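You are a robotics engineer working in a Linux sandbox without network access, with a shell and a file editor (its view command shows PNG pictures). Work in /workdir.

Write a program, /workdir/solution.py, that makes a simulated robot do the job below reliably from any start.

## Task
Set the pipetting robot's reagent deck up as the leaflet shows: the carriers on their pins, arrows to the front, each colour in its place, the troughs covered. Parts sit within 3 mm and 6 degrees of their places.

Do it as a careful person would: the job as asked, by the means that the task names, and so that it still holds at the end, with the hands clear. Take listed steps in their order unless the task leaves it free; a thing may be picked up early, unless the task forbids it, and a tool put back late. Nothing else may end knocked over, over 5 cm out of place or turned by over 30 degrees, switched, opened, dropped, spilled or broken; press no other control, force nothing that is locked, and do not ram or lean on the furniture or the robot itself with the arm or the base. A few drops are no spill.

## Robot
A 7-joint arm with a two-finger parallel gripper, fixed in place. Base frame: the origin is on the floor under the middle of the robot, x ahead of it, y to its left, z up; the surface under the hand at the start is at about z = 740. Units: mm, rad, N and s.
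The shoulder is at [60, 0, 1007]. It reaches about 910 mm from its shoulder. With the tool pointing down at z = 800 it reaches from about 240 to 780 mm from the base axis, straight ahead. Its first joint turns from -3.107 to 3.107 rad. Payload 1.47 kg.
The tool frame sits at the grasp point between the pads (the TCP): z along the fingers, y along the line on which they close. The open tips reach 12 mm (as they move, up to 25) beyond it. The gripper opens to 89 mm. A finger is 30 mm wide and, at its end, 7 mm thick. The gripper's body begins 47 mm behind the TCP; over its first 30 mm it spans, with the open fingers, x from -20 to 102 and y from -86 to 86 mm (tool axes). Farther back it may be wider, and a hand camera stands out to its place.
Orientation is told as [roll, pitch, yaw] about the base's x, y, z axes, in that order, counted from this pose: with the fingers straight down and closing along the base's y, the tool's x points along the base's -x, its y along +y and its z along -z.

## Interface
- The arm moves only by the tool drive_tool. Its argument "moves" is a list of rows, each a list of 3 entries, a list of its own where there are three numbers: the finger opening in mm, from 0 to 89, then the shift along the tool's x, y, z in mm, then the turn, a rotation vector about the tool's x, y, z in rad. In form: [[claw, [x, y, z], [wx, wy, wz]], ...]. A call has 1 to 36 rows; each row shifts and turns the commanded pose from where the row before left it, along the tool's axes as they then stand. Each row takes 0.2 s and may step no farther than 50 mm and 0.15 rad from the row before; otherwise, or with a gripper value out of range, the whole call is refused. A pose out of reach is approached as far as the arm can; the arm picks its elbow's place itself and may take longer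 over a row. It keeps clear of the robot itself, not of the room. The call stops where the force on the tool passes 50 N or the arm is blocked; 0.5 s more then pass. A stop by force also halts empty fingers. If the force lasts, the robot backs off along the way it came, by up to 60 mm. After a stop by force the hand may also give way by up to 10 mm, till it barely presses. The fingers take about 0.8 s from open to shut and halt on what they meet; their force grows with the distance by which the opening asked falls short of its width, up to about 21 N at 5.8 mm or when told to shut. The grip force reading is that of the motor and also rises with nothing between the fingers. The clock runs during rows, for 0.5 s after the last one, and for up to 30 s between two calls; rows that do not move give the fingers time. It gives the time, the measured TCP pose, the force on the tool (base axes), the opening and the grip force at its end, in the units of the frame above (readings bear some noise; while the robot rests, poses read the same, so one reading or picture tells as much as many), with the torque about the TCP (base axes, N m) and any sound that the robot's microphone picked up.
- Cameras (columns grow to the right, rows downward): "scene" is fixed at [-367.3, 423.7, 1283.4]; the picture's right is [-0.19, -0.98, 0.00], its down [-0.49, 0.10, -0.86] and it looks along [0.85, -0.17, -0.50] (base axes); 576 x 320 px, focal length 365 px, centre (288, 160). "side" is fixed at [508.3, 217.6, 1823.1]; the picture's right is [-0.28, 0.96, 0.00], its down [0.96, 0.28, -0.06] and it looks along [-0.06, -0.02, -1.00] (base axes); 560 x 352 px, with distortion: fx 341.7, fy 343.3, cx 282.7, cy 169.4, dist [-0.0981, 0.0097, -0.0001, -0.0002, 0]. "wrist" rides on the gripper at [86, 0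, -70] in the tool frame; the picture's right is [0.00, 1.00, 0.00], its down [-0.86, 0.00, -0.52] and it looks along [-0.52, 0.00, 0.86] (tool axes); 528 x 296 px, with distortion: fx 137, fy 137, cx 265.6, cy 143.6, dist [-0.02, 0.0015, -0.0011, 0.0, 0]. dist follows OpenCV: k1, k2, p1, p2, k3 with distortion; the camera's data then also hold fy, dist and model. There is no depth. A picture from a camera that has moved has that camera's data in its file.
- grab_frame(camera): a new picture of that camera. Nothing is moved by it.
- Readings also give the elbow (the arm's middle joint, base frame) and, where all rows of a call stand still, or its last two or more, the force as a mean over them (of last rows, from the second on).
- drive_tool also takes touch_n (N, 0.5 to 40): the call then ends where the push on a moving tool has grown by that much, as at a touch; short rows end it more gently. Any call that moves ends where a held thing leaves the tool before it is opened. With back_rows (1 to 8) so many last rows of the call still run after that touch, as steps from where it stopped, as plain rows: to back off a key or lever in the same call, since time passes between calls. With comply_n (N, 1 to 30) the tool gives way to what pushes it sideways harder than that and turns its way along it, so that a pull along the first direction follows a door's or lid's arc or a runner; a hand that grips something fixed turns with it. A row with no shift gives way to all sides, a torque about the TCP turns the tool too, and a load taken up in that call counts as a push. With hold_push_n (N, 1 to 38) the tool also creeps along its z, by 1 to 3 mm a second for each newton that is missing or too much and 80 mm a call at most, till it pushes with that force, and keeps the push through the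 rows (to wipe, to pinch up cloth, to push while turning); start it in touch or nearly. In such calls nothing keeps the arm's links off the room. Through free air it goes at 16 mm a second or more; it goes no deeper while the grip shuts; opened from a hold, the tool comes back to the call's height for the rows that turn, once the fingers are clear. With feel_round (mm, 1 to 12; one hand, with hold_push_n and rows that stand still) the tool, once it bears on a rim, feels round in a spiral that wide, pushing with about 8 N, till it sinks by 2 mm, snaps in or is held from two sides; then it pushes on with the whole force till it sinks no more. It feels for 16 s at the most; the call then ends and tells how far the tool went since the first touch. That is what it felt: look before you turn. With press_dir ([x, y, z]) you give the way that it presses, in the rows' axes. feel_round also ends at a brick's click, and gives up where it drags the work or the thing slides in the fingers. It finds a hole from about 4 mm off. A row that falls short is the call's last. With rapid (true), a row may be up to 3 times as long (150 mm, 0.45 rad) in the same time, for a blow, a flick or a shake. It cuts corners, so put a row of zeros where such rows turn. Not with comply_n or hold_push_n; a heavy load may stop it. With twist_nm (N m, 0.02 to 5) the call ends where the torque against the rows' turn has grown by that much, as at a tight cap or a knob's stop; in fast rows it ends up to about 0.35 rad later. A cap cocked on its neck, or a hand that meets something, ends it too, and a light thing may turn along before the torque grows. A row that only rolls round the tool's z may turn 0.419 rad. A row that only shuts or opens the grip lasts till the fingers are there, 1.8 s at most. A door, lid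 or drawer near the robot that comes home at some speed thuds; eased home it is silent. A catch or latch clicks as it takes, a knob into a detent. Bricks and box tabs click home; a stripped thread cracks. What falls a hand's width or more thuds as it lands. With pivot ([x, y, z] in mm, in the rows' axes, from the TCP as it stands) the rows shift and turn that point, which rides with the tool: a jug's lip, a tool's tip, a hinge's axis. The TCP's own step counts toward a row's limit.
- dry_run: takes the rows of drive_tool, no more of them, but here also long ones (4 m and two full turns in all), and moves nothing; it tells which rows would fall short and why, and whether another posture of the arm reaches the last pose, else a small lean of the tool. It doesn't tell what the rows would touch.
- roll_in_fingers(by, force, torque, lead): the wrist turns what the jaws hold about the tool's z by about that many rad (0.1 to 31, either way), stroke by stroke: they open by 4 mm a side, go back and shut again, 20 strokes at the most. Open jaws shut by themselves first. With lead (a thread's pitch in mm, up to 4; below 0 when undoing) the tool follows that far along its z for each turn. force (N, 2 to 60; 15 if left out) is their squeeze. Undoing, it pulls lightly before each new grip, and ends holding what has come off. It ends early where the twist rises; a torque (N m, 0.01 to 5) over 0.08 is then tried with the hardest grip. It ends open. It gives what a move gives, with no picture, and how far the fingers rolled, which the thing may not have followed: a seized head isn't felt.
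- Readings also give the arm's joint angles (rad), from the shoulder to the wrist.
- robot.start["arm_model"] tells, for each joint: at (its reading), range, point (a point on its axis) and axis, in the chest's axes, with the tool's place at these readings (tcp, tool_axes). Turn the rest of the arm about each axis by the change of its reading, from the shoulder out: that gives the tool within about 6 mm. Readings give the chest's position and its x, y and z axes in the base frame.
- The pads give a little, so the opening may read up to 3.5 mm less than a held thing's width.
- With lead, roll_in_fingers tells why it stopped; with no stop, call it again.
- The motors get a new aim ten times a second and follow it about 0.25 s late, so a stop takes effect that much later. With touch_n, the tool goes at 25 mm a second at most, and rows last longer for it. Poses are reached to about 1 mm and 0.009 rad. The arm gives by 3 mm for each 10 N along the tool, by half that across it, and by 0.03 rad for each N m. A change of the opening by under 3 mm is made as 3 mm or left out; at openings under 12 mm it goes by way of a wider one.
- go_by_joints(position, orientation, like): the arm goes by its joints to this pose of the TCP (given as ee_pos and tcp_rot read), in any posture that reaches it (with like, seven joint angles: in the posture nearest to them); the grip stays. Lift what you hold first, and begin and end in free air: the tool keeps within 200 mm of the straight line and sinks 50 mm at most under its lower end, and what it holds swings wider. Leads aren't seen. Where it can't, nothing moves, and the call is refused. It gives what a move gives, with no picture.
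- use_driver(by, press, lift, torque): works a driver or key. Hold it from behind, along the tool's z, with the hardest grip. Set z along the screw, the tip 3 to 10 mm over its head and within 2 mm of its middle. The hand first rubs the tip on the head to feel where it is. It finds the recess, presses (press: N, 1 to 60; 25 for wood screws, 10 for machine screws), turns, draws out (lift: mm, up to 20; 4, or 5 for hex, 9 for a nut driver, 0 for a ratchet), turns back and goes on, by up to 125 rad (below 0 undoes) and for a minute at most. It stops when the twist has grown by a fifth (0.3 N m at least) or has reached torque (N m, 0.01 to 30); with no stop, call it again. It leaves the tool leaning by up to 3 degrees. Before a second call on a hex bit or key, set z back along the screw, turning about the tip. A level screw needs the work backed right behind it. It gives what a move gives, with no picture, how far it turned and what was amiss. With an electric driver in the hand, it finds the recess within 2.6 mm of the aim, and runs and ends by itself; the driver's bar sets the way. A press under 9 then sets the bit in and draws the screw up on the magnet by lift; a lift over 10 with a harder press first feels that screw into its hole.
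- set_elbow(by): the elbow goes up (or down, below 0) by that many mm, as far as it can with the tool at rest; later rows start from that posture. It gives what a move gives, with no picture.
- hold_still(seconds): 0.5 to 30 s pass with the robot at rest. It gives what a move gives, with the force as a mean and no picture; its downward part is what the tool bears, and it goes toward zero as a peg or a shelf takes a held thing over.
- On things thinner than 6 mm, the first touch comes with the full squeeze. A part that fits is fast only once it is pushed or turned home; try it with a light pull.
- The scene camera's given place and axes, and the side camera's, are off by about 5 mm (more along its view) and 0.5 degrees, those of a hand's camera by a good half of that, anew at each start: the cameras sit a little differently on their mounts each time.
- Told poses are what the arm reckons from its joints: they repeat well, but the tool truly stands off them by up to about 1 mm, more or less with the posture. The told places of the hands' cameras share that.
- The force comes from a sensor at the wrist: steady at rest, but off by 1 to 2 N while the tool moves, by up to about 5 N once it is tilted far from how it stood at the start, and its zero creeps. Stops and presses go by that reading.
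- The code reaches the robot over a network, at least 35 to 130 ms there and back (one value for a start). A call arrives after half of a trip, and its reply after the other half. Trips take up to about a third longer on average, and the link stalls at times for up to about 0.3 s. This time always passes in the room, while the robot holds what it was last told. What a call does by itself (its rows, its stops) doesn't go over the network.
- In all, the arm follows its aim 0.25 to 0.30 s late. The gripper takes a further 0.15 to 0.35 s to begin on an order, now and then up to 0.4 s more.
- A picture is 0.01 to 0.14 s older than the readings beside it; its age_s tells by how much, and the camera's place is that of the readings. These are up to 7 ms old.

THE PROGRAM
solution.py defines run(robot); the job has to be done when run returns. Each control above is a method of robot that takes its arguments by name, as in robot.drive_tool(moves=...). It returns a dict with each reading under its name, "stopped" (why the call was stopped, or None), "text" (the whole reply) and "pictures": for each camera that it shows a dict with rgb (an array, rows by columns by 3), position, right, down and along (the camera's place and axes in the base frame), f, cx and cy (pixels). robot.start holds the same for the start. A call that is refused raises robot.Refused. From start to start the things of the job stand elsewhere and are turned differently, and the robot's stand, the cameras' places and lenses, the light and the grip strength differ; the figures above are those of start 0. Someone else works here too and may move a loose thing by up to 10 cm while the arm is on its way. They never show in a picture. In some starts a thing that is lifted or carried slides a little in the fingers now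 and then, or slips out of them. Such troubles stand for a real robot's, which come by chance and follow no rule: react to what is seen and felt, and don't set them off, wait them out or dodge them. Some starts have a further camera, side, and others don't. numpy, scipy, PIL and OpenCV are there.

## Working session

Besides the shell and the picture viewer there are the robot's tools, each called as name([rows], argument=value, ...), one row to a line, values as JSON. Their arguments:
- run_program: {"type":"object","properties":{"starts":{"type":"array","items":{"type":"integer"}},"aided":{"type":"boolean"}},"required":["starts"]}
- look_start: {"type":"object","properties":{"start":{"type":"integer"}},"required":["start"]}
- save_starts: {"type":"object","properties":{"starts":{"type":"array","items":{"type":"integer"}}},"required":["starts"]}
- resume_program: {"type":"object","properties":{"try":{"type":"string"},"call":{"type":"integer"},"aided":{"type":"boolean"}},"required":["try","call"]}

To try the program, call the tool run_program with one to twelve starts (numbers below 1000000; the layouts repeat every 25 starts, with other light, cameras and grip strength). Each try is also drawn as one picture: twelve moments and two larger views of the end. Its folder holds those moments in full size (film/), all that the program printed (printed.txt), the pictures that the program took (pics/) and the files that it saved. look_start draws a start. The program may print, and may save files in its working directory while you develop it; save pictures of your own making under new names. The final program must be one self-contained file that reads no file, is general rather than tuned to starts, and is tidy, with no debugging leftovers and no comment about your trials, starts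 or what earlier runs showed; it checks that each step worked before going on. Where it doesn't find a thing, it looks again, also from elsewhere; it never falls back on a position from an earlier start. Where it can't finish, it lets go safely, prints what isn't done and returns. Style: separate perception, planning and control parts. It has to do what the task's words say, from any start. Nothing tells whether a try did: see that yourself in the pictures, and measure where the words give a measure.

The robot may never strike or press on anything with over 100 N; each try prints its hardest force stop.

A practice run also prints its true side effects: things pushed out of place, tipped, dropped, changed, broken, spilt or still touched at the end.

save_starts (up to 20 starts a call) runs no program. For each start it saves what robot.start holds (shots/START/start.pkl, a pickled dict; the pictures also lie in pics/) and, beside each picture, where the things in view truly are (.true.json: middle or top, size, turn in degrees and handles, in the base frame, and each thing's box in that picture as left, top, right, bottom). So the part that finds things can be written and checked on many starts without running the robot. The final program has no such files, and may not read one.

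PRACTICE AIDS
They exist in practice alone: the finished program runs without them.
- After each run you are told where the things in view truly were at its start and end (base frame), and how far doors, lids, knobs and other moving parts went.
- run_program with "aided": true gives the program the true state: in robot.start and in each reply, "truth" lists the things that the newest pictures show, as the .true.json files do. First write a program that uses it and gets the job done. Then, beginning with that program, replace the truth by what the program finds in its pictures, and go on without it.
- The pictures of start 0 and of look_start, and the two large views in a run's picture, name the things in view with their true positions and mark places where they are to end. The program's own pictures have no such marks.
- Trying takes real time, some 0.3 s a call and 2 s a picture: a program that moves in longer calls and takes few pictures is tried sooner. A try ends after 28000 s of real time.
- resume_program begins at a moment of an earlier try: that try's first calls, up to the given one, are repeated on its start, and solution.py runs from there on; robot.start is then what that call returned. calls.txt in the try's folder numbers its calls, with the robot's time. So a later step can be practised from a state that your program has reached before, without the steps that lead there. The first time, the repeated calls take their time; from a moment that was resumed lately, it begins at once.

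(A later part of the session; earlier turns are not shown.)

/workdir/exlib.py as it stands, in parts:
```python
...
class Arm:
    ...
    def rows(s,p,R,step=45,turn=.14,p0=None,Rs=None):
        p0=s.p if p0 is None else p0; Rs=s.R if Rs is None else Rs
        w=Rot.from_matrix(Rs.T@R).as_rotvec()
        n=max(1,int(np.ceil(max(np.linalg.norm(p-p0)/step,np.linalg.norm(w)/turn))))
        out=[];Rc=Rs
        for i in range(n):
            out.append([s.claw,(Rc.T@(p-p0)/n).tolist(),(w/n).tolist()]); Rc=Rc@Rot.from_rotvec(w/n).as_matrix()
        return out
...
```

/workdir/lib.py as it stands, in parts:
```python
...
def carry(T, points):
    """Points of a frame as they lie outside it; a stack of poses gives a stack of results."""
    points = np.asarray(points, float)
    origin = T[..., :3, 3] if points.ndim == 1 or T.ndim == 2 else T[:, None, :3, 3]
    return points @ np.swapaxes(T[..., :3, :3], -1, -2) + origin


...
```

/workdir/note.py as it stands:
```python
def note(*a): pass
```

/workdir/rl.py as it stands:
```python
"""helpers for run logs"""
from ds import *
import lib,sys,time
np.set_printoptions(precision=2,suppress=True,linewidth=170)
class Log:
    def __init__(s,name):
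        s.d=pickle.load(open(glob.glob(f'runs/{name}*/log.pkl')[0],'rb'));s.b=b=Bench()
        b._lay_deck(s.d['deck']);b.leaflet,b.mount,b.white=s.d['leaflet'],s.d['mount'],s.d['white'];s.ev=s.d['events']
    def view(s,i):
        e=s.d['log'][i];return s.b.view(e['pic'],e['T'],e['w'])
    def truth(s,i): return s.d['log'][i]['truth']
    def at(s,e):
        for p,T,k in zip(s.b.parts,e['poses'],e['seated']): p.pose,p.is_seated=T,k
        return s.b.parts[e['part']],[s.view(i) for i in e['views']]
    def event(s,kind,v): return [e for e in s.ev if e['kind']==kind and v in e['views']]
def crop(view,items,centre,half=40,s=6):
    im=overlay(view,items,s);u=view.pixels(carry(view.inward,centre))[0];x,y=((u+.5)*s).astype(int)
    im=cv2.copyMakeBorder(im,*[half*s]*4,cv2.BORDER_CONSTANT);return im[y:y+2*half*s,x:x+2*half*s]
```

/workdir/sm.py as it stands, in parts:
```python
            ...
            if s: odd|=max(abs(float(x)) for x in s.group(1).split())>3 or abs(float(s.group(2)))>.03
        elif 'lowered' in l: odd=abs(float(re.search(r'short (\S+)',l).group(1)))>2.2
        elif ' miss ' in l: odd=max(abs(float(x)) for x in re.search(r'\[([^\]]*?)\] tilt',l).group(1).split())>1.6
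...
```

```bash
cd /workdir; sed -i "s/elif 'lowered' in l:/elif 'lowered' in l or 'pushed' in l:/" sm.py; python3 sm.py 021_start219 021_start216 021_start30 021_start317 | cut -c1-190
```

```text
===== runs/021_start219/dev.txt
  [3] standing 0.77 0.6 298.0
  [6] standing 0.81 0.65 316.0
  [16] standing 0.92 0.65 66.0
  [120] lowered short 12.4 f [-0.7, -0.6, -0.1] stopped in row 14: the force on the tool changed by as much
  [134] plan brown trough PARK w58 lean 0.00->0.00 tw 0 grip [ 0.  0. 43.] cost 2.66
  [176] plan lid of the white trough seat w28 lean 0.26->0.26 tw 0 grip [ 0.  0. 40.] cost 1.76
  [200] find used tip cup v[63] @[ 316. -177.   27.] ERR [-0.8 -4.6 -2.7] yaw -0 tilt 162/13 c0.84 e0.27 n42
  [250] find used tip cup v[79] @[ 313. -176.   29.] ERR [-2.6 -1.6 -1. ] yaw -0 tilt 165/13 c0.87 e0.31 n57
  [257] lowered short 12.3 f [-0.7, 0.3, 0.0] stopped in row 13: the force on the tool changed by as much
  [274] find used tip cup v[86] @[ 421. -110.   92.] ERR [120.7 -31.   62.3] yaw 0 tilt 180/13 c0.81 e0.21 n50
  [274] NEIGHBOUR used tip cup 0.0
  [327] lowered short 13.3 f [-1.1, 0.4, 0.8] stopped in row 14: the force on the tool changed by as much
The deck is set up.
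===== runs/021_start216/dev.txt
  [3] standing 0.8 0.46 316.0
  [6] standing 0.83 0.52 316.0
  [16] standing 0.89 0.59 74.0
  [35] find blue vial v14 @[328. -69.  37.] ERR [0.4 0.9 0.1] yaw -0 tilt 0/0 c0.66 e0.31 n64
  [49] STOPPED drive_tool: stopped in row 5: the held thing left the tool; the commanded pose is  | f [0.3, 0.0, 0.2] w 0.0 j [0.857, 0.257, -0.122, 2.079, 0.045, 0.808, -0.082]
tip carrier: it slipped out of the fingers
  [118] lowered short 10.1 f [-1.0, -0.8, -0.5] stopped in row 15: the force on the tool changed by as much
  [119] pushed short 9.2 f [-0.8, -0.4, -0.9] stopped in row 3: the force on the tool changed by as much a
  [155] find used tip cup v[50, 51] @[354. 138.  27.] ERR [-15.1  92.5  -4.2] yaw 0 tilt 0/15 c0.81 e0.21 n74
  [155] NEIGHBOUR used tip cup 0.0
  [187] STOPPED drive_tool: stopped in row 8: the held thing left the tool; the commanded pose is  | f [-0.2, -0.3, -0.6] w 0.0 j [0.347, 0.326, -0.009, 1.899, -0.005, 0.913, -0.934]
lid of the white trough: it slipped out of the fingers
  [205] in hand lid of the white trough v[65] @[-82. -35. 119.] ERR [1.1 0.5 2.1] yaw 0 tilt 0/1 slid [ 0.  -0.  -2.8] 0.000 [2.6 2.6 2.5 2.4 2.3 2.6 2.2] c0.78 e0.34 n27
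  [206] lowered short 3.4 f [-0.2, -0.5, 0.5] stopped in row 17: the force on the tool changed by as much
  [207] pushed short 2.9 f [-0.3, -0.4, 0.3] stopped in row 3: the force on the tool changed by as much a
  [208] SHORT by [-0.3  -0.3  -4.32] [ 0. -0.  0.] j [ 0.53  0.12  0.15  2.29 -0.04  0.72 -0.07]
  [208] pushed short 2.8 f [-2.9, -2.4, 8.0] None
  [210] SHORT by [0.29 1.06 4.29] [-0.  0. -0.] j [ 0.53  0.02  0.16  2.24 -0.01  0.88 -0.09]
  [216] miss lid of the white trough [0.2 2.4 0.4] tilt 0.000 yaw 0.001
  [220] plan lid of the brown trough seat w12 lean 0.21->0.26 tw 0 grip [ 0. -7. 43.] cost 1.65
  [229] STOPPED drive_tool: stopped in row 9: the held thing left the tool; the commanded pose is  | f [-0.1, -0.6, -0.3] w 0.0 j [0.136, 0.478, 0.061, 1.688, 0.101, 0.85, -0.232]
lid of the brown trough: it slipped out of the fingers
  [359] find used tip cup v[109] @[436.  82.  27.] ERR [ 3.2 -4.7 -3.4] yaw 0 tilt 0/15 c0.66 e0.49 n67
  [365] in hand used tip cup v[111] @[82. 40. 93.] ERR [-1.7 -1.8 -5.9] yaw -0 tilt 0/1 slid [-3.8  0.3  5.8] 0.000 [1.4 1.4 1.4 1.3 1.3 1.1 0.9] c0.55 e0.39 n26
  [366] lowered short 8.5 f [-0.5, -0.5, 0.2] stopped in row 13: the force on the tool changed by as much
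  [367] pushed short 8.4 f [-0.4, -0.8, 0.4] stopped in row 3: the force on the tool changed by as much a
  [368] pushed short 8.2 f [-0.7, -0.9, 0.3] stopped in row 4: the force on the tool changed by as much a
  [369] STOPPED drive_tool: stopped in row 4: it sank and bears again, or is held from two sides;  | f [0.0, -0.1, 0.0] w 37.6 j [-0.394, 0.447, 0.754, 2.234, 0.407, 0.209, -1.194]
  [369] felt short -6.2 f [0.0, -0.1, 0.0] stopped in row 4: it sank and bears again, or is held from t
  [388] find tip rack v[117] @[407. -24.  31.] ERR [-0.5  0.5 -0.2] yaw -0 tilt 4/0 c0.74 e0.47 n56
The deck is set up.
===== runs/021_start301/dev.txt
  [3] standing 0.61 0.4 278.0
  [6] standing 0.81 0.58 280.0
  [17] standing 0.84 0.56 67.0
  [36] find green vial v14 @[439. -19.  11.] ERR [-0.1 -1.1  1.2] yaw 0 tilt 90/89 c0.78 e0.29 n59
  [65] plan vial carrier seat w34 lean 0.52->0.52 tw 0 grip [ -0. -28.  32.] cost 1.86
  [90] find trough carrier v[30, 31] @[-381.  -17.   16.] ERR [ 0.2 -1.4 -2.5] yaw 0 tilt 0/0 c0.80 e0.50 n160
  [90] plan trough carrier PARK w40 lean 0.79->0.79 tw 0.65 grip [ 0. 42. 33.] cost 6.48
  [100] in hand trough carrier v[34] @[-194.  -16.   40.] ERR [ -5.3   0.1 -19. ] yaw 3 tilt 3/1 slid [-17.6   0.1  15.8] -0.046 [1.5 2.3 1.5 2.5 1.7 2.1 1. ] c0.74 e0.36 n42
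  [167] in hand brown trough v[53] @[-82.  35.  92.] ERR [-0.3 -0.8 -2.1] yaw 0 tilt 0/1 slid [ 0.1 -0.1  0.3] -0.001 [4.  4.  4.  2.7 3.6 3.6 3.4] c0.76 e0.49 n26
  [205] find green vial v[64] @[437. -11.  14.] ERR [7.5 0.8 4.4] yaw 0 tilt 90/89 c0.74 e0.34 n55
  [209] find green vial v[65] @[431. -12.  16.] ERR [6.5 6.8 6.7] yaw 0 tilt 90/89 c0.73 e0.30 n60
  [209] NEIGHBOUR green vial 11.6
lid of the brown trough: things have moved
  [215] confirm green vial v[67] @[430.  -8.  16.] ERR [10.6  7.7  6.5] yaw 0 tilt 90/89 c0.42 e-0.08 n54
  [215] NEIGHBOUR green vial 11.6
  [285] plan green vial PARK w18 lean 0.03->0.00 tw 0 grip [ 0. 19. 30.] cost 4.70
  [304] plan green vial seat w18 lean 1.05->0.52 tw 0 grip [ 0. 20. 54.] cost 3.30
  [385] lowered short 12.5 f [-0.9, -0.4, 0.0] stopped in row 13: the force on the tool changed by as much
  [400] miss used tip cup [ 0.2  1.7 -0. ] tilt 0.000 yaw 0.000
The deck is set up.
===== runs/021_start307/dev.txt
  [3] standing 0.73 0.61 296.0
  [6] standing 0.78 0.65 295.0
  [16] standing 0.9 0.55 65.0
  [97] in hand trough carrier v[34] @[-81.  -0.  74.] ERR [ 1.  -0.7 -0.3] yaw 0 tilt 0/0 slid [0.2 0.5 3.6] -0.000 [7.3 7.3 7.2 7.2 7.1 6.8 6.6] c0.87 e0.59 n42
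  [117] STOPPED drive_tool: stopped in row 14: the force on the tool changed by as much as was ask | f [0.1, 0.1, 1.2] w 68.0 j [-0.447, 0.281, 0.014, 2.225, -0.463, 0.574, -1.625]
white trough: the fingers met something
  [151] find tip rack v[49] @[426.  77.  30.] ERR [ 2.1 -1.7  2. ] yaw 7 tilt 6/11 c0.84 e0.31 n56
  [162] lowered short 13.1 f [-0.3, 0.3, -0.3] stopped in row 13: the force on the tool changed by as much
  [175] plan lid of the white trough seat w28 lean 0.26->0.26 tw 0 grip [-12.   0.  37.] cost 2.89
  [186] in hand lid of the white trough v[60] @[-82. -34. 114.] ERR [ 0.  -0.9  0.1] yaw 0 tilt 0/2 slid [0.5 0.1 3.1] -0.000 [2.3 2.3 2.4 2.8 3.1 2.5 1.6] c0.39 e0.42 n47
  [195] miss lid of the white trough [-0.4  2.5  0.8] tilt 0.000 yaw 3.141
  [236] lowered short 14.3 f [-0.6, 0.5, 0.3] stopped in row 13: the force on the tool changed by as much
The deck is set up.
===== runs/021_start317/dev.txt
  [3] standing 0.79 0.38 289.0
  [6] standing 0.83 0.45 316.0
  [16] standing 0.93 0.52 70.0
  [88] plan trough carrier PARK w40 lean 0.52->1.05 tw 0 grip [ -0.  28. -12.] cost 5.86
  [93] STOPPED drive_tool: stopped in row 12: the force on the tool changed by as much as was ask | f [0.4, 0.2, 0.3] w 49.6 j [1.892, 0.82, -0.339, 1.55, -0.384, 0.548, 1.337]
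trough carrier: the fingers met something
  [100] plan trough carrier PARK w40 lean 0.52->1.05 tw 0 grip [  0.   2. -19.] cost 6.62
  [120] plan trough carrier seat w40 lean 1.05->0.52 tw 0 grip [ -0. -22.  31.] cost 2.25
  [123] SHORT by [-10.17  -0.77  -9.19] [-0.01  0.01  0.  ] j [ 0.71  0.79  0.05  1.46  0.8   1.59 -2.41]
trough carrier: the hand did not get there
  [124] SHORT by [ 8.4  -1.2   8.66] [ 0.01 -0.01 -0.01] j [ 0.7   0.6   0.06  1.38  0.82  1.78 -2.21]
  [186] lowered short 12.7 f [0.1, -0.4, -0.1] stopped in row 14: the force on the tool changed by as much
  [208] STOPPED drive_tool: stopped in row 9: the held thing left the tool; the commanded pose is  | f [0.7, -0.7, -0.3] w 0.0 j [0.592, 0.559, 0.208, 1.557, -0.131, 1.037, -0.112]
brown trough: it slipped out of the fingers
  [230] in hand brown trough v[75] @[-82.  35.  88.] ERR [-1.  -0.3 -1.5] yaw 0 tilt 0/0 slid [-0.   0.3  3.7] -0.001 [3.2 3.2 3.1 3.4 3.3 2.5 1.4] c0.71 e0.42 n26
  [272] confirm lid of the brown trough v[88] @[354.  77.  19.] ERR [ 78.2 -47.6  -1. ] yaw 13 tilt 0/0 c0.00 e-0.04 n57
lid of the brown trough: it is not between the fingers
  [422] plan tip rack seat w58 lean 0.52->0.52 tw 0 grip [16. -0. 46.] cost 1.73
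  [434] lowered short 14.4 f [-0.1, -0.2, 0.6] stopped in row 13: the force on the tool changed by as much
  [435] pushed short 14.2 f [0.4, 0.0, 0.7] stopped in row 3: the force on the tool changed by as much a
The deck is set up.
```

```bash
cd /workdir && grep -n "tip rack" runs/021_start222/dev.txt | cut -c1-175
```

```text
11:  [35] find tip rack v14 @[298. 216.  23.] ERR [0.5 0.4 0.4] yaw 0 tilt 0/0 c0.76 e0.45 n56
51:  [159] confirm tip rack v[52] @[297. 217.  23.] ERR [2.  1.2 0.5] yaw 1 tilt 0/0 c0.64 e0.33 n41
98:  [323] find tip rack v[100, 101] @[298. 216.  22.] ERR [ 0.5  0.6 -0.4] yaw 0 tilt 0/0 c0.86 e0.51 n49
99:  [323] plan tip rack seat w44 lean 0.00->0.00 tw 0 grip [ 0.  0. 47.] cost 1.27
100:  [323] plan tip rack seat w58 lean 0.26->0.26 tw 0 grip [-13.   0.  44.] cost 1.00
101:  [333] in hand tip rack v[104] @[ 79. -34.  88.] ERR [ 0.2  4.6 -3.6] yaw -0 tilt 12/9 slid [-0.3 -0.1  8.1] -0.207 [0.9 2.6 2.8 2.  2.6 2.7 1. ] c0.89 e0.18 n119
102:  [336] in hand tip rack v[105] @[ 82. -34.  95.] ERR [ 0.1  4.3 -4.5] yaw 0 tilt 0/21 slid [-0.  -0.   0.4] -0.000 [3.2 3.2 3.2 2.1 3.1 2.6 3.1] c0.89 e0.22 n119
106:  [347] find tip rack v[106, 107] @[ 76. -33.  64.] ERR [0.3 8.8 6.5] yaw 0 tilt 0/28 home 0.78 free 1.88 c0.80 e0.29 n48
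107:  [347] miss tip rack [-6.3  1.5 13.8] tilt 0.000 yaw -3.138
108:  [347] plan tip rack seat w44 lean 0.00->0.00 tw 0 grip [ 0.  0. 47.] cost 0.46
109:  [351] confirm tip rack v[108] @[ 75. -33.  64.] ERR [-0.1  9.   6.4] yaw -1 tilt 0/28 c0.59 e0.14 n48
110:tip rack: things have moved
111:  [357] find tip rack v[109, 110] @[ 75. -33.  65.] ERR [-0.   9.2  7.4] yaw 1 tilt 0/28 home 0.34 free 1.63 c0.71 e0.26 n56
112:  [365] find tip rack v5 @[ 76. -33.  66.] ERR [-0.6  8.4  8.2] yaw 3 tilt 5/28 home 0.68 free 1.11 c0.64 e0.22 n64
113:  [385] find tip rack v9 @[ 88. -33.  67.] ERR [ 0.3 -3.1  9.6] yaw 1 tilt 8/28 c0.81 e0.34 n65
114:  [389] find tip rack v[123, 124] @[ 86. -33.  64.] ERR [-0.3 -2.   6.7] yaw 2 tilt 12/28 home 0.44 free 1.79 c0.84 e0.30 n59
115:  [389] miss tip rack [ 9.   0.6 14.5] tilt 0.202 yaw 0.033
116:  [389] plan tip rack seat w44 lean 0.20->0.00 tw 0 grip [ 0.  0. 47.] cost 0.52
117:  [393] confirm tip rack v[125] @[ 87. -34.  65.] ERR [-0.7 -3.   6.7] yaw 1 tilt 11/28 c0.55 e0.05 n50
118:tip rack: things have moved
119:  [399] find tip rack v[126, 127] @[ 87. -33.  65.] ERR [-0.5 -2.2  7.2] yaw 1 tilt 13/28 home 0.03 free 1.64 c0.84 e0.28 n53
120:  [399] miss tip rack [10.   0.9 15.2] tilt 0.233 yaw 0.017
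121:  [399] plan tip rack seat w44 lean 0.23->0.00 tw 0 grip [ 0.  6. 47.] cost 0.60
122:  [403] confirm tip rack v[128] @[ 87. -34.  65.] ERR [-0.7 -2.9  7.2] yaw 2 tilt 13/28 c0.51 e0.06 n51
123:tip rack: things have moved
124:  [425] find tip rack v9 @[ 87. -32.  68.] ERR [ 0.5 -3.   9.8] yaw 0 tilt 9/28 c0.82 e0.34 n65
125:  [429] find tip rack v[138, 139] @[ 86. -34.  67.] ERR [-1.3 -1.8  9.3] yaw 3 tilt 15/28 home 0.48 free 1.66 c0.84 e0.26 n63
126:  [437] find tip rack v5 @[ 85. -32.  70.] ERR [ 1.  -0.4 12.6] yaw 3 tilt 23/28 home 1.08 free 1.32 c0.73 e0.23 n63
127:  [457] find tip rack v9 @[ 88. -33.  69.] ERR [-0.  -3.5 10.8] yaw 1 tilt 12/28 c0.81 e0.33 n65
128:  [461] find tip rack v[152, 153] @[ 87. -33.  66.] ERR [-0.3 -2.5  8.1] yaw 0 tilt 10/28 home 0.08 free 1.75 c0.84 e0.30 n56
129:  [461] miss tip rack [ 9.   1.4 15.8] tilt 0.179 yaw 0.004
130:  [461] plan tip rack seat w44 lean 0.18->0.00 tw 0 grip [ 0.  6. 47.] cost 0.58
131:  [465] confirm tip rack v[154] @[ 87. -33.  66.] ERR [-0.6 -2.1  8. ] yaw -0 tilt 10/28 c0.54 e0.17 n53
132:tip rack: things have moved
133:  [471] find tip rack v[155, 156] @[ 86. -33.  70.] ERR [-0.2 -1.6 12.3] yaw 3 tilt 17/28 home 0.53 free 1.64 c0.82 e0.26 n65
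134:  [478] find tip rack v5 @[ 87. -33.  67.] ERR [-0.1 -2.6  8.7] yaw 2 tilt 12/28 home 0.92 free 1.39 c0.79 e0.23 n62
135:  [497] find tip rack v9 @[ 88. -32.  68.] ERR [ 0.6 -3.5 10.5] yaw 1 tilt 11/28 c0.81 e0.34 n65
136:  [501] find tip rack v[169, 170] @[ 86. -33.  70.] ERR [ 0.  -1.8 12.3] yaw -0 tilt 16/28 home 0.55 free 1.87 c0.84 e0.30 n65
137:  [501] miss tip rack [10.5  1.7 20.5] tilt 0.277 yaw 3.140
138:  [501] plan tip rack seat w44 lean 0.28->0.00 tw 0 grip [ 0.  6. 47.] cost 0.65
139:  [505] confirm tip rack v[171] @[ 86. -33.  70.] ERR [ 0.3 -2.  12.3] yaw 1 tilt 16/28 c0.50 e0.05 n56
140:  [505] find tip rack v[171] @[ 80. -28.  74.] ERR [ 4.4  4.5 16. ] yaw -1 tilt 25/28 home 0.75 free 1.65 c0.77 e0.31 n55
141:  [507] confirm tip rack v[172] @[ 87. -33.  70.] ERR [-0.3 -2.9 12.1] yaw 1 tilt 16/28 c0.49 e-0.02 n56
142:tip rack: it is not between the fingers
143:  [514] find tip rack v[173, 174] @[ 86. -31.  69.] ERR [ 1.9 -2.8 11.2] yaw -0 tilt 19/27 home 0.15 free 1.54 c0.81 e0.28 n53
144:  [514] miss tip rack [11.7  2.4 19.7] tilt 0.335 yaw 3.137
145:  [514] plan tip rack seat w58 lean 0.34->0.00 tw 0 grip [ 0.  0. 42.] cost 1.39
146:  [519] confirm tip rack v[175] @[ 87. -31.  69.] ERR [ 1.6 -3.7 11.1] yaw -1 tilt 19/27 c0.35 e-0.08 n43
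147:tip rack: things have moved
148:  [525] find tip rack v[176, 177] @[ 86. -34.  71.] ERR [-1.4 -2.4 13.3] yaw 3 tilt 17/27 home 0.13 free 1.35 c0.80 e0.24 n55
149:  [532] find tip rack v5 @[ 79. -33.  66.] ERR [-0.1  4.1  7.9] yaw -2 tilt 13/27 home 0.65 free 1.23 c0.74 e0.21 n63
150:  [551] find tip rack v9 @[ 88. -32.  69.] ERR [ 0.6 -4.5 10.7] yaw 1 tilt 9/27 c0.80 e0.34 n66
151:  [555] find tip rack v[190, 191] @[ 86. -33.  71.] ERR [ 0.1 -2.1 13.4] yaw -1 tilt 19/27 home 0.51 free 1.75 c0.79 e0.29 n65
152:  [555] miss tip rack [11.   1.8 21.9] tilt 0.332 yaw -0.013
153:  [555] plan tip rack seat w58 lean 0.07->0.26 tw 0 grip [-7.  0. 45.] cost 1.13
154:  [559] confirm tip rack v[192] @[ 86. -33.  71.] ERR [ 0.  -3.1 13.2] yaw -1 tilt 19/27 c0.82 e0.25 n56
155:  [559] find tip rack v[192] @[ 85. -33.  64.] ERR [ 0.2 -1.2  6.2] yaw -1 tilt 26/27 home 0.02 free 2.15 c0.85 e0.37 n56
156:  [561] confirm tip rack v[193] @[ 87. -33.  71.] ERR [-0.3 -3.8 13. ] yaw 1 tilt 19/27 c0.74 e0.17 n45
157:  [561] find tip rack v[193] @[ 89. -36.  67.] ERR [-3.1 -5.3  9.6] yaw 2 tilt 5/27 home 0.17 free 1.58 c0.78 e0.31 n49
158:  [565] in hand tip rack v[194] @[ 81. -35.  94.] ERR [ 0.  -5.3 11.6] yaw -0 tilt 6/8 slid [-0.9  0.4  1.2] -0.101 [0.2 1.4 1.2 1.3 1.1 1.2 0.2] c0.82 e0.06 n120
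160:  [569] in hand tip rack v[195] @[ 80. -35.  95.] ERR [ 0.3 -6.6  7.1] yaw -1 tilt 6/2 slid [-1.   0.1  1.2] -0.105 [0.3 1.1 1.8 1.6 1.8 1.9 0.1] c0.80 e0.09 n120
162:  [573] in hand tip rack v[196] @[224.  -2.  74.] ERR [ 6.4 -3.   5.7] yaw -0 tilt 5/2 slid [-0.4 -0.2  3.4] -0.089 [0.3 1.8 1.8 1.5 1.4 1.2 0.2] c0.80 e0.14 n120
164:  [582] find tip rack v[197, 198] @[221.  -7.  30.] ERR [ 1.1  1.1 -0.6] yaw 0 tilt 0/0 c0.75 e0.29 n48
165:  [582] plan tip rack seat w58 lean 0.00->0.00 tw 0 grip [ 0.  0. 42.] cost 0.74
166:  [592] in hand tip rack v[201] @[ 81. -33.  96.] ERR [0.4 0.7 0.4] yaw -0 tilt 0/0 slid [-0.5 -0.6 -0.3] -0.001 [3.4 3.4 4.1 3.5 3.3 4.5 3.6] c0.84 e0.19 n120
168:  [617] find tip rack v9 @[ 82. -33.  51.] ERR [0.8 0.5 0.5] yaw 0 tilt 0/0 c0.82 e0.28 n39
169:  [621] find tip rack v[211, 212] @[ 82. -33.  50.] ERR [ 0.9  0.7 -0.4] yaw 0 tilt 0/0 home 2.10 free 2.16 c0.83 e0.34 n42
170:  [621] miss tip rack [-0.2  1.  -0.1] tilt 0.000 yaw 0.003
171:  [628] find tip rack v[213, 214, 215] @[ 82. -33.  50.] ERR [ 0.5  0.5 -0.3] yaw -0 tilt 0/0 home 2.33 free 2.31 c0.80 e0.42 n38
172:  [628] miss tip rack [-0.1  0.6 -0. ] tilt 0.000 yaw -0.000
```

```bash
cd /workdir && export OMP_NUM_THREADS=1 OPENBLAS_NUM_THREADS=1 && cat q3.py c3.py; grep -n "def overlay" -A22 ds.py; cat > q23.py <<'E'
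from rl import *
L=Log('021_start222');rows=[]
for n in (104,105,194):
    e=L.event('in hand',n)[0];p,V=L.at(e);v=V[0];exp=e['more'][0]
    c=carry(exp,p.shape.middle)
    rows.append(np.hstack([crop(v,it,c,48,5) for it in ([],[(p.shape,exp)],[(p.shape,e['T'])])]))
cv2.imwrite('v/a.png',np.vstack(rows))
E
python3 q23.py
```

```text
"""replay in-hand events"""
from rl import *
info={}
lib.note=lambda k,*a: info.__setitem__(k,a)
for name in sys.argv[1:]:
  L=Log(name)
  for e in L.ev:
    if e['kind']!='in hand': continue
    p,(V,)=L.at(e);ex=e['more'][0];t0=time.time();T=L.b.in_hand(p,ex,V);dt=time.time()-t0;T2=info['in hand'][1];R=V.tool[:3,:3].T
    d,dy,dt_,t=error(p,T2,L.truth(e['views'][0]));d0=error(p,ex,L.truth(e['views'][0]))[0]
    print(name,e['views'],f'{p.name:24s}','true slide',(R@-d0).round(1),'tilt',t['tilt'],'| err',(R@d).round(1),f'tilt {np.degrees(tilt(T2)):.0f}',info['in hand'][4].round(1),'shows',np.round(np.ravel(info['shows']),2),'' if T is not None else 'NONE',f'{dt:.1f}s')
import re,numpy as np,sys
E=[]
for b in open(sys.argv[1] if len(sys.argv)>1 else '/workdir/o3_after.txt'):
    g=np.array(re.search(r'err \[(.*?)\]',b).group(1).split(),float);t=[int(x) for x in re.findall(r'tilt (\d+)',b)]
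    if t[0]>160 or "start201" in b or "start221 [11" in b: continue
    E.append(g)
    if abs(g).max()>1.8 or abs(t[0]-t[1])>2 or 'NONE' in b: print(b[9:].rstrip()[:170])
print(len(E),np.sqrt((np.array(E)**2).mean(0)),np.median(abs(np.array(E)),0))
15:def overlay(view,items,s=2,gain=None):
16-    im=cv2.resize(np.clip(view.rgb[...,::-1]*(gain or 170/view.white.mean()),0,255).astype(np.uint8),None,fx=s,fy=s,interpolation=cv2.INTER_CUBIC)
17-    for shape,T in items:
18-        e=shape.edges[showing(shape.edges,carry(inverse(T),view.eye))];P=carry(T,e[:,0])
19-        P=P[view.sees(P,[x.moved(T) for x in shape.solids])]
20-        for u in view.pixels(carry(view.inward,P))[0]: cv2.circle(im,tuple(np.round(((u+.5)*s-.5)*8).astype(int)),6,(255,0,255),-1,cv2.LINE_AA,3)
21-    return im
22-NAMES={'trough carrier':'trough carrier','vial carrier':'vial carrier','tip carrier':'tip carrier','trough':'reagent trough','lid':'trough lid','vial':'dye vial','cup':'used tip cup','rack':'pipette tip rack'}
23-def kind(name):
24-    if name.startswith('lid'): return 'trough lid'
25-    return NAMES.get(name) or NAMES[name.split()[-1]]
26-def error(part,T,truth):
27-    c=carry(T,part.shape.middle)
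28-    t=min([t for t in truth if t['name']==kind(part.name)],key=lambda t:norm(c-t['centre']))
29-    per={0:1e-9,1:360,2:180}[part.symmetry]
30-    dy=(np.degrees(np.arctan2(T[1,0],T[0,0]))-t['yaw']+per/2)%per-per/2
31-    return c-t['centre'],dy,np.degrees(tilt(T))-t['tilt'],t
32-def judge(shape,T,V,solids=()):
33-    so=[s.moved(T) for s in shape.solids]+list(solids)
34-    c,e,n=matches(shape,T[None],V,.7,1,so);return np.r_[c,e,c*(e+.05)*np.sqrt(n)]
```

View /workdir/v/a.png

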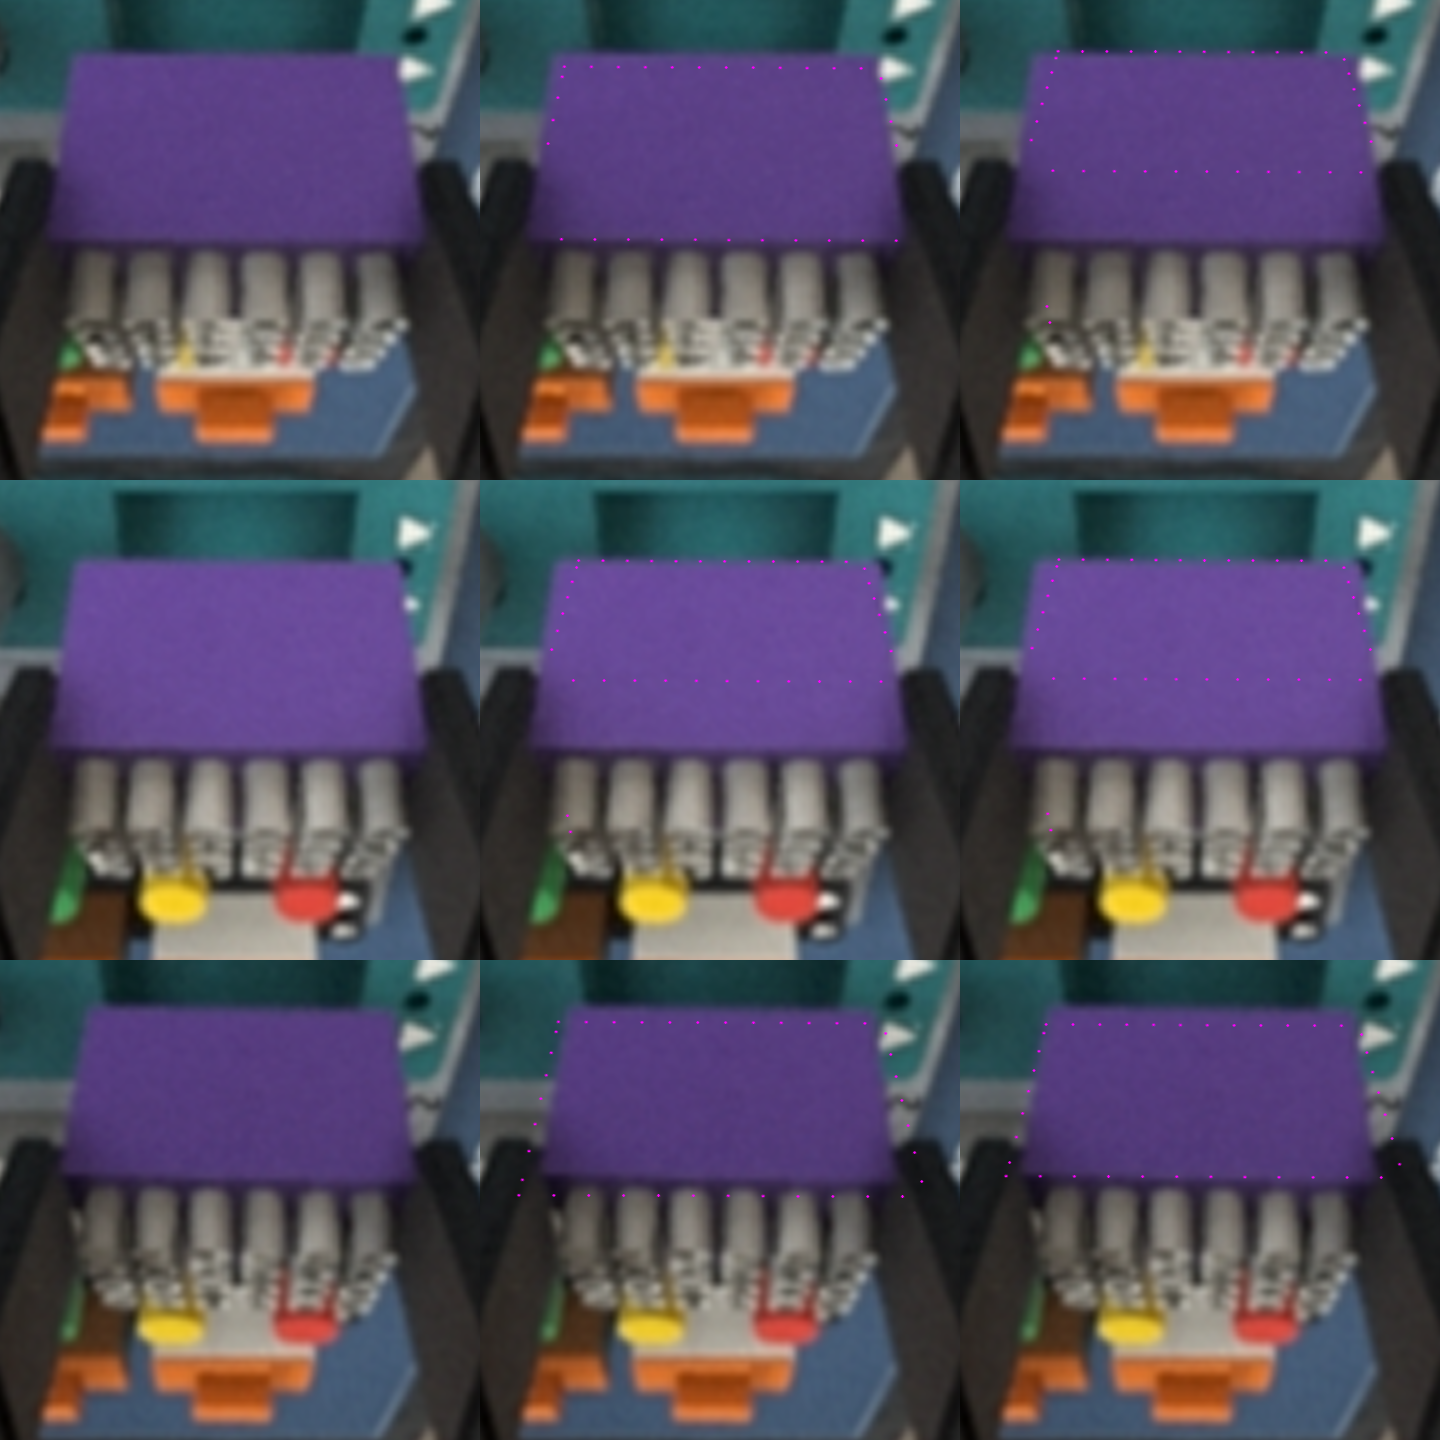

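```bash
cd /workdir; ls; wc -l src/*; cat build.sh final.sh
```

```text
build.sh
c22.pkl
c3.py
cal.pkl
col.pkl
col.py
col2.pkl
dev.py
dev.txt
ds.py
dv.py
ed.py
exlib.py
final.py
final.sh
k1.py
lf.py
lf2.py
lib.py
m1.py
m2.py
meas.py
note.py
o1.txt
o2.txt
o3_after.txt
o3_before.txt
o8a.txt
o8b.txt
o9.txt
p1.py
p10.py
p11.py
p2.py
p3.py
p4.py
p5.py
p6.py
p7.py
p8.py
p9.py
pics
q1.py
q10.py
q11.py
q12.py
q13.py
q14.py
q15.py
q16.py
q17.py
q18.py
q19.py
q2.py
q20.py
q21.py
q22.py
q23.py
q3.py
q4.py
q5.py
q6.py
q7.py
q8.py
q9.py
r1.py
r2.py
r3.sh
rl.py
runs
shots
sm.py
solution.py
solution_016.py
src
src_012
src_013
src_016
start0
t1.py
t2.py
t3.py
t4.py
t5.py
t6.py
t7.py
t8.py
t9.py
tab.py
v
x1.py
   19 src/a_head.py
  132 src/b_geom.py
  267 src/c_kit.py
   85 src/d_body.py
  550 src/e_perception.py
  356 src/f_planning.py
   69 src/g_control.py
  357 src/h_job.py
 1835 total
#!/bin/bash
# ./build.sh [extra dev file] -> solution.py ; ./build.sh lib -> lib.py
cd /workdir
if [ "$1" = lib ]; then cat src/*.py note.py > lib.py; else cat src/*.py $1 > solution.py; fi
#!/bin/bash
# final.sh OUT : the program without dev notes, with two blank lines before each section
cd /workdir
cat src/*.py | grep -v '^ *note(' | python3 -c "
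import sys,re
s=sys.stdin.read()
s=re.sub(r'\n+(# =====[^\n]*)\n+(?=class|def|@)',r'\n\n\n\1\n\n',s)
s=re.sub(r'\n+(# =====[^\n]*)\n+',r'\n\n\n\1\n\n',s)
sys.stdout.write(s.rstrip()+'\n')" > $1
```

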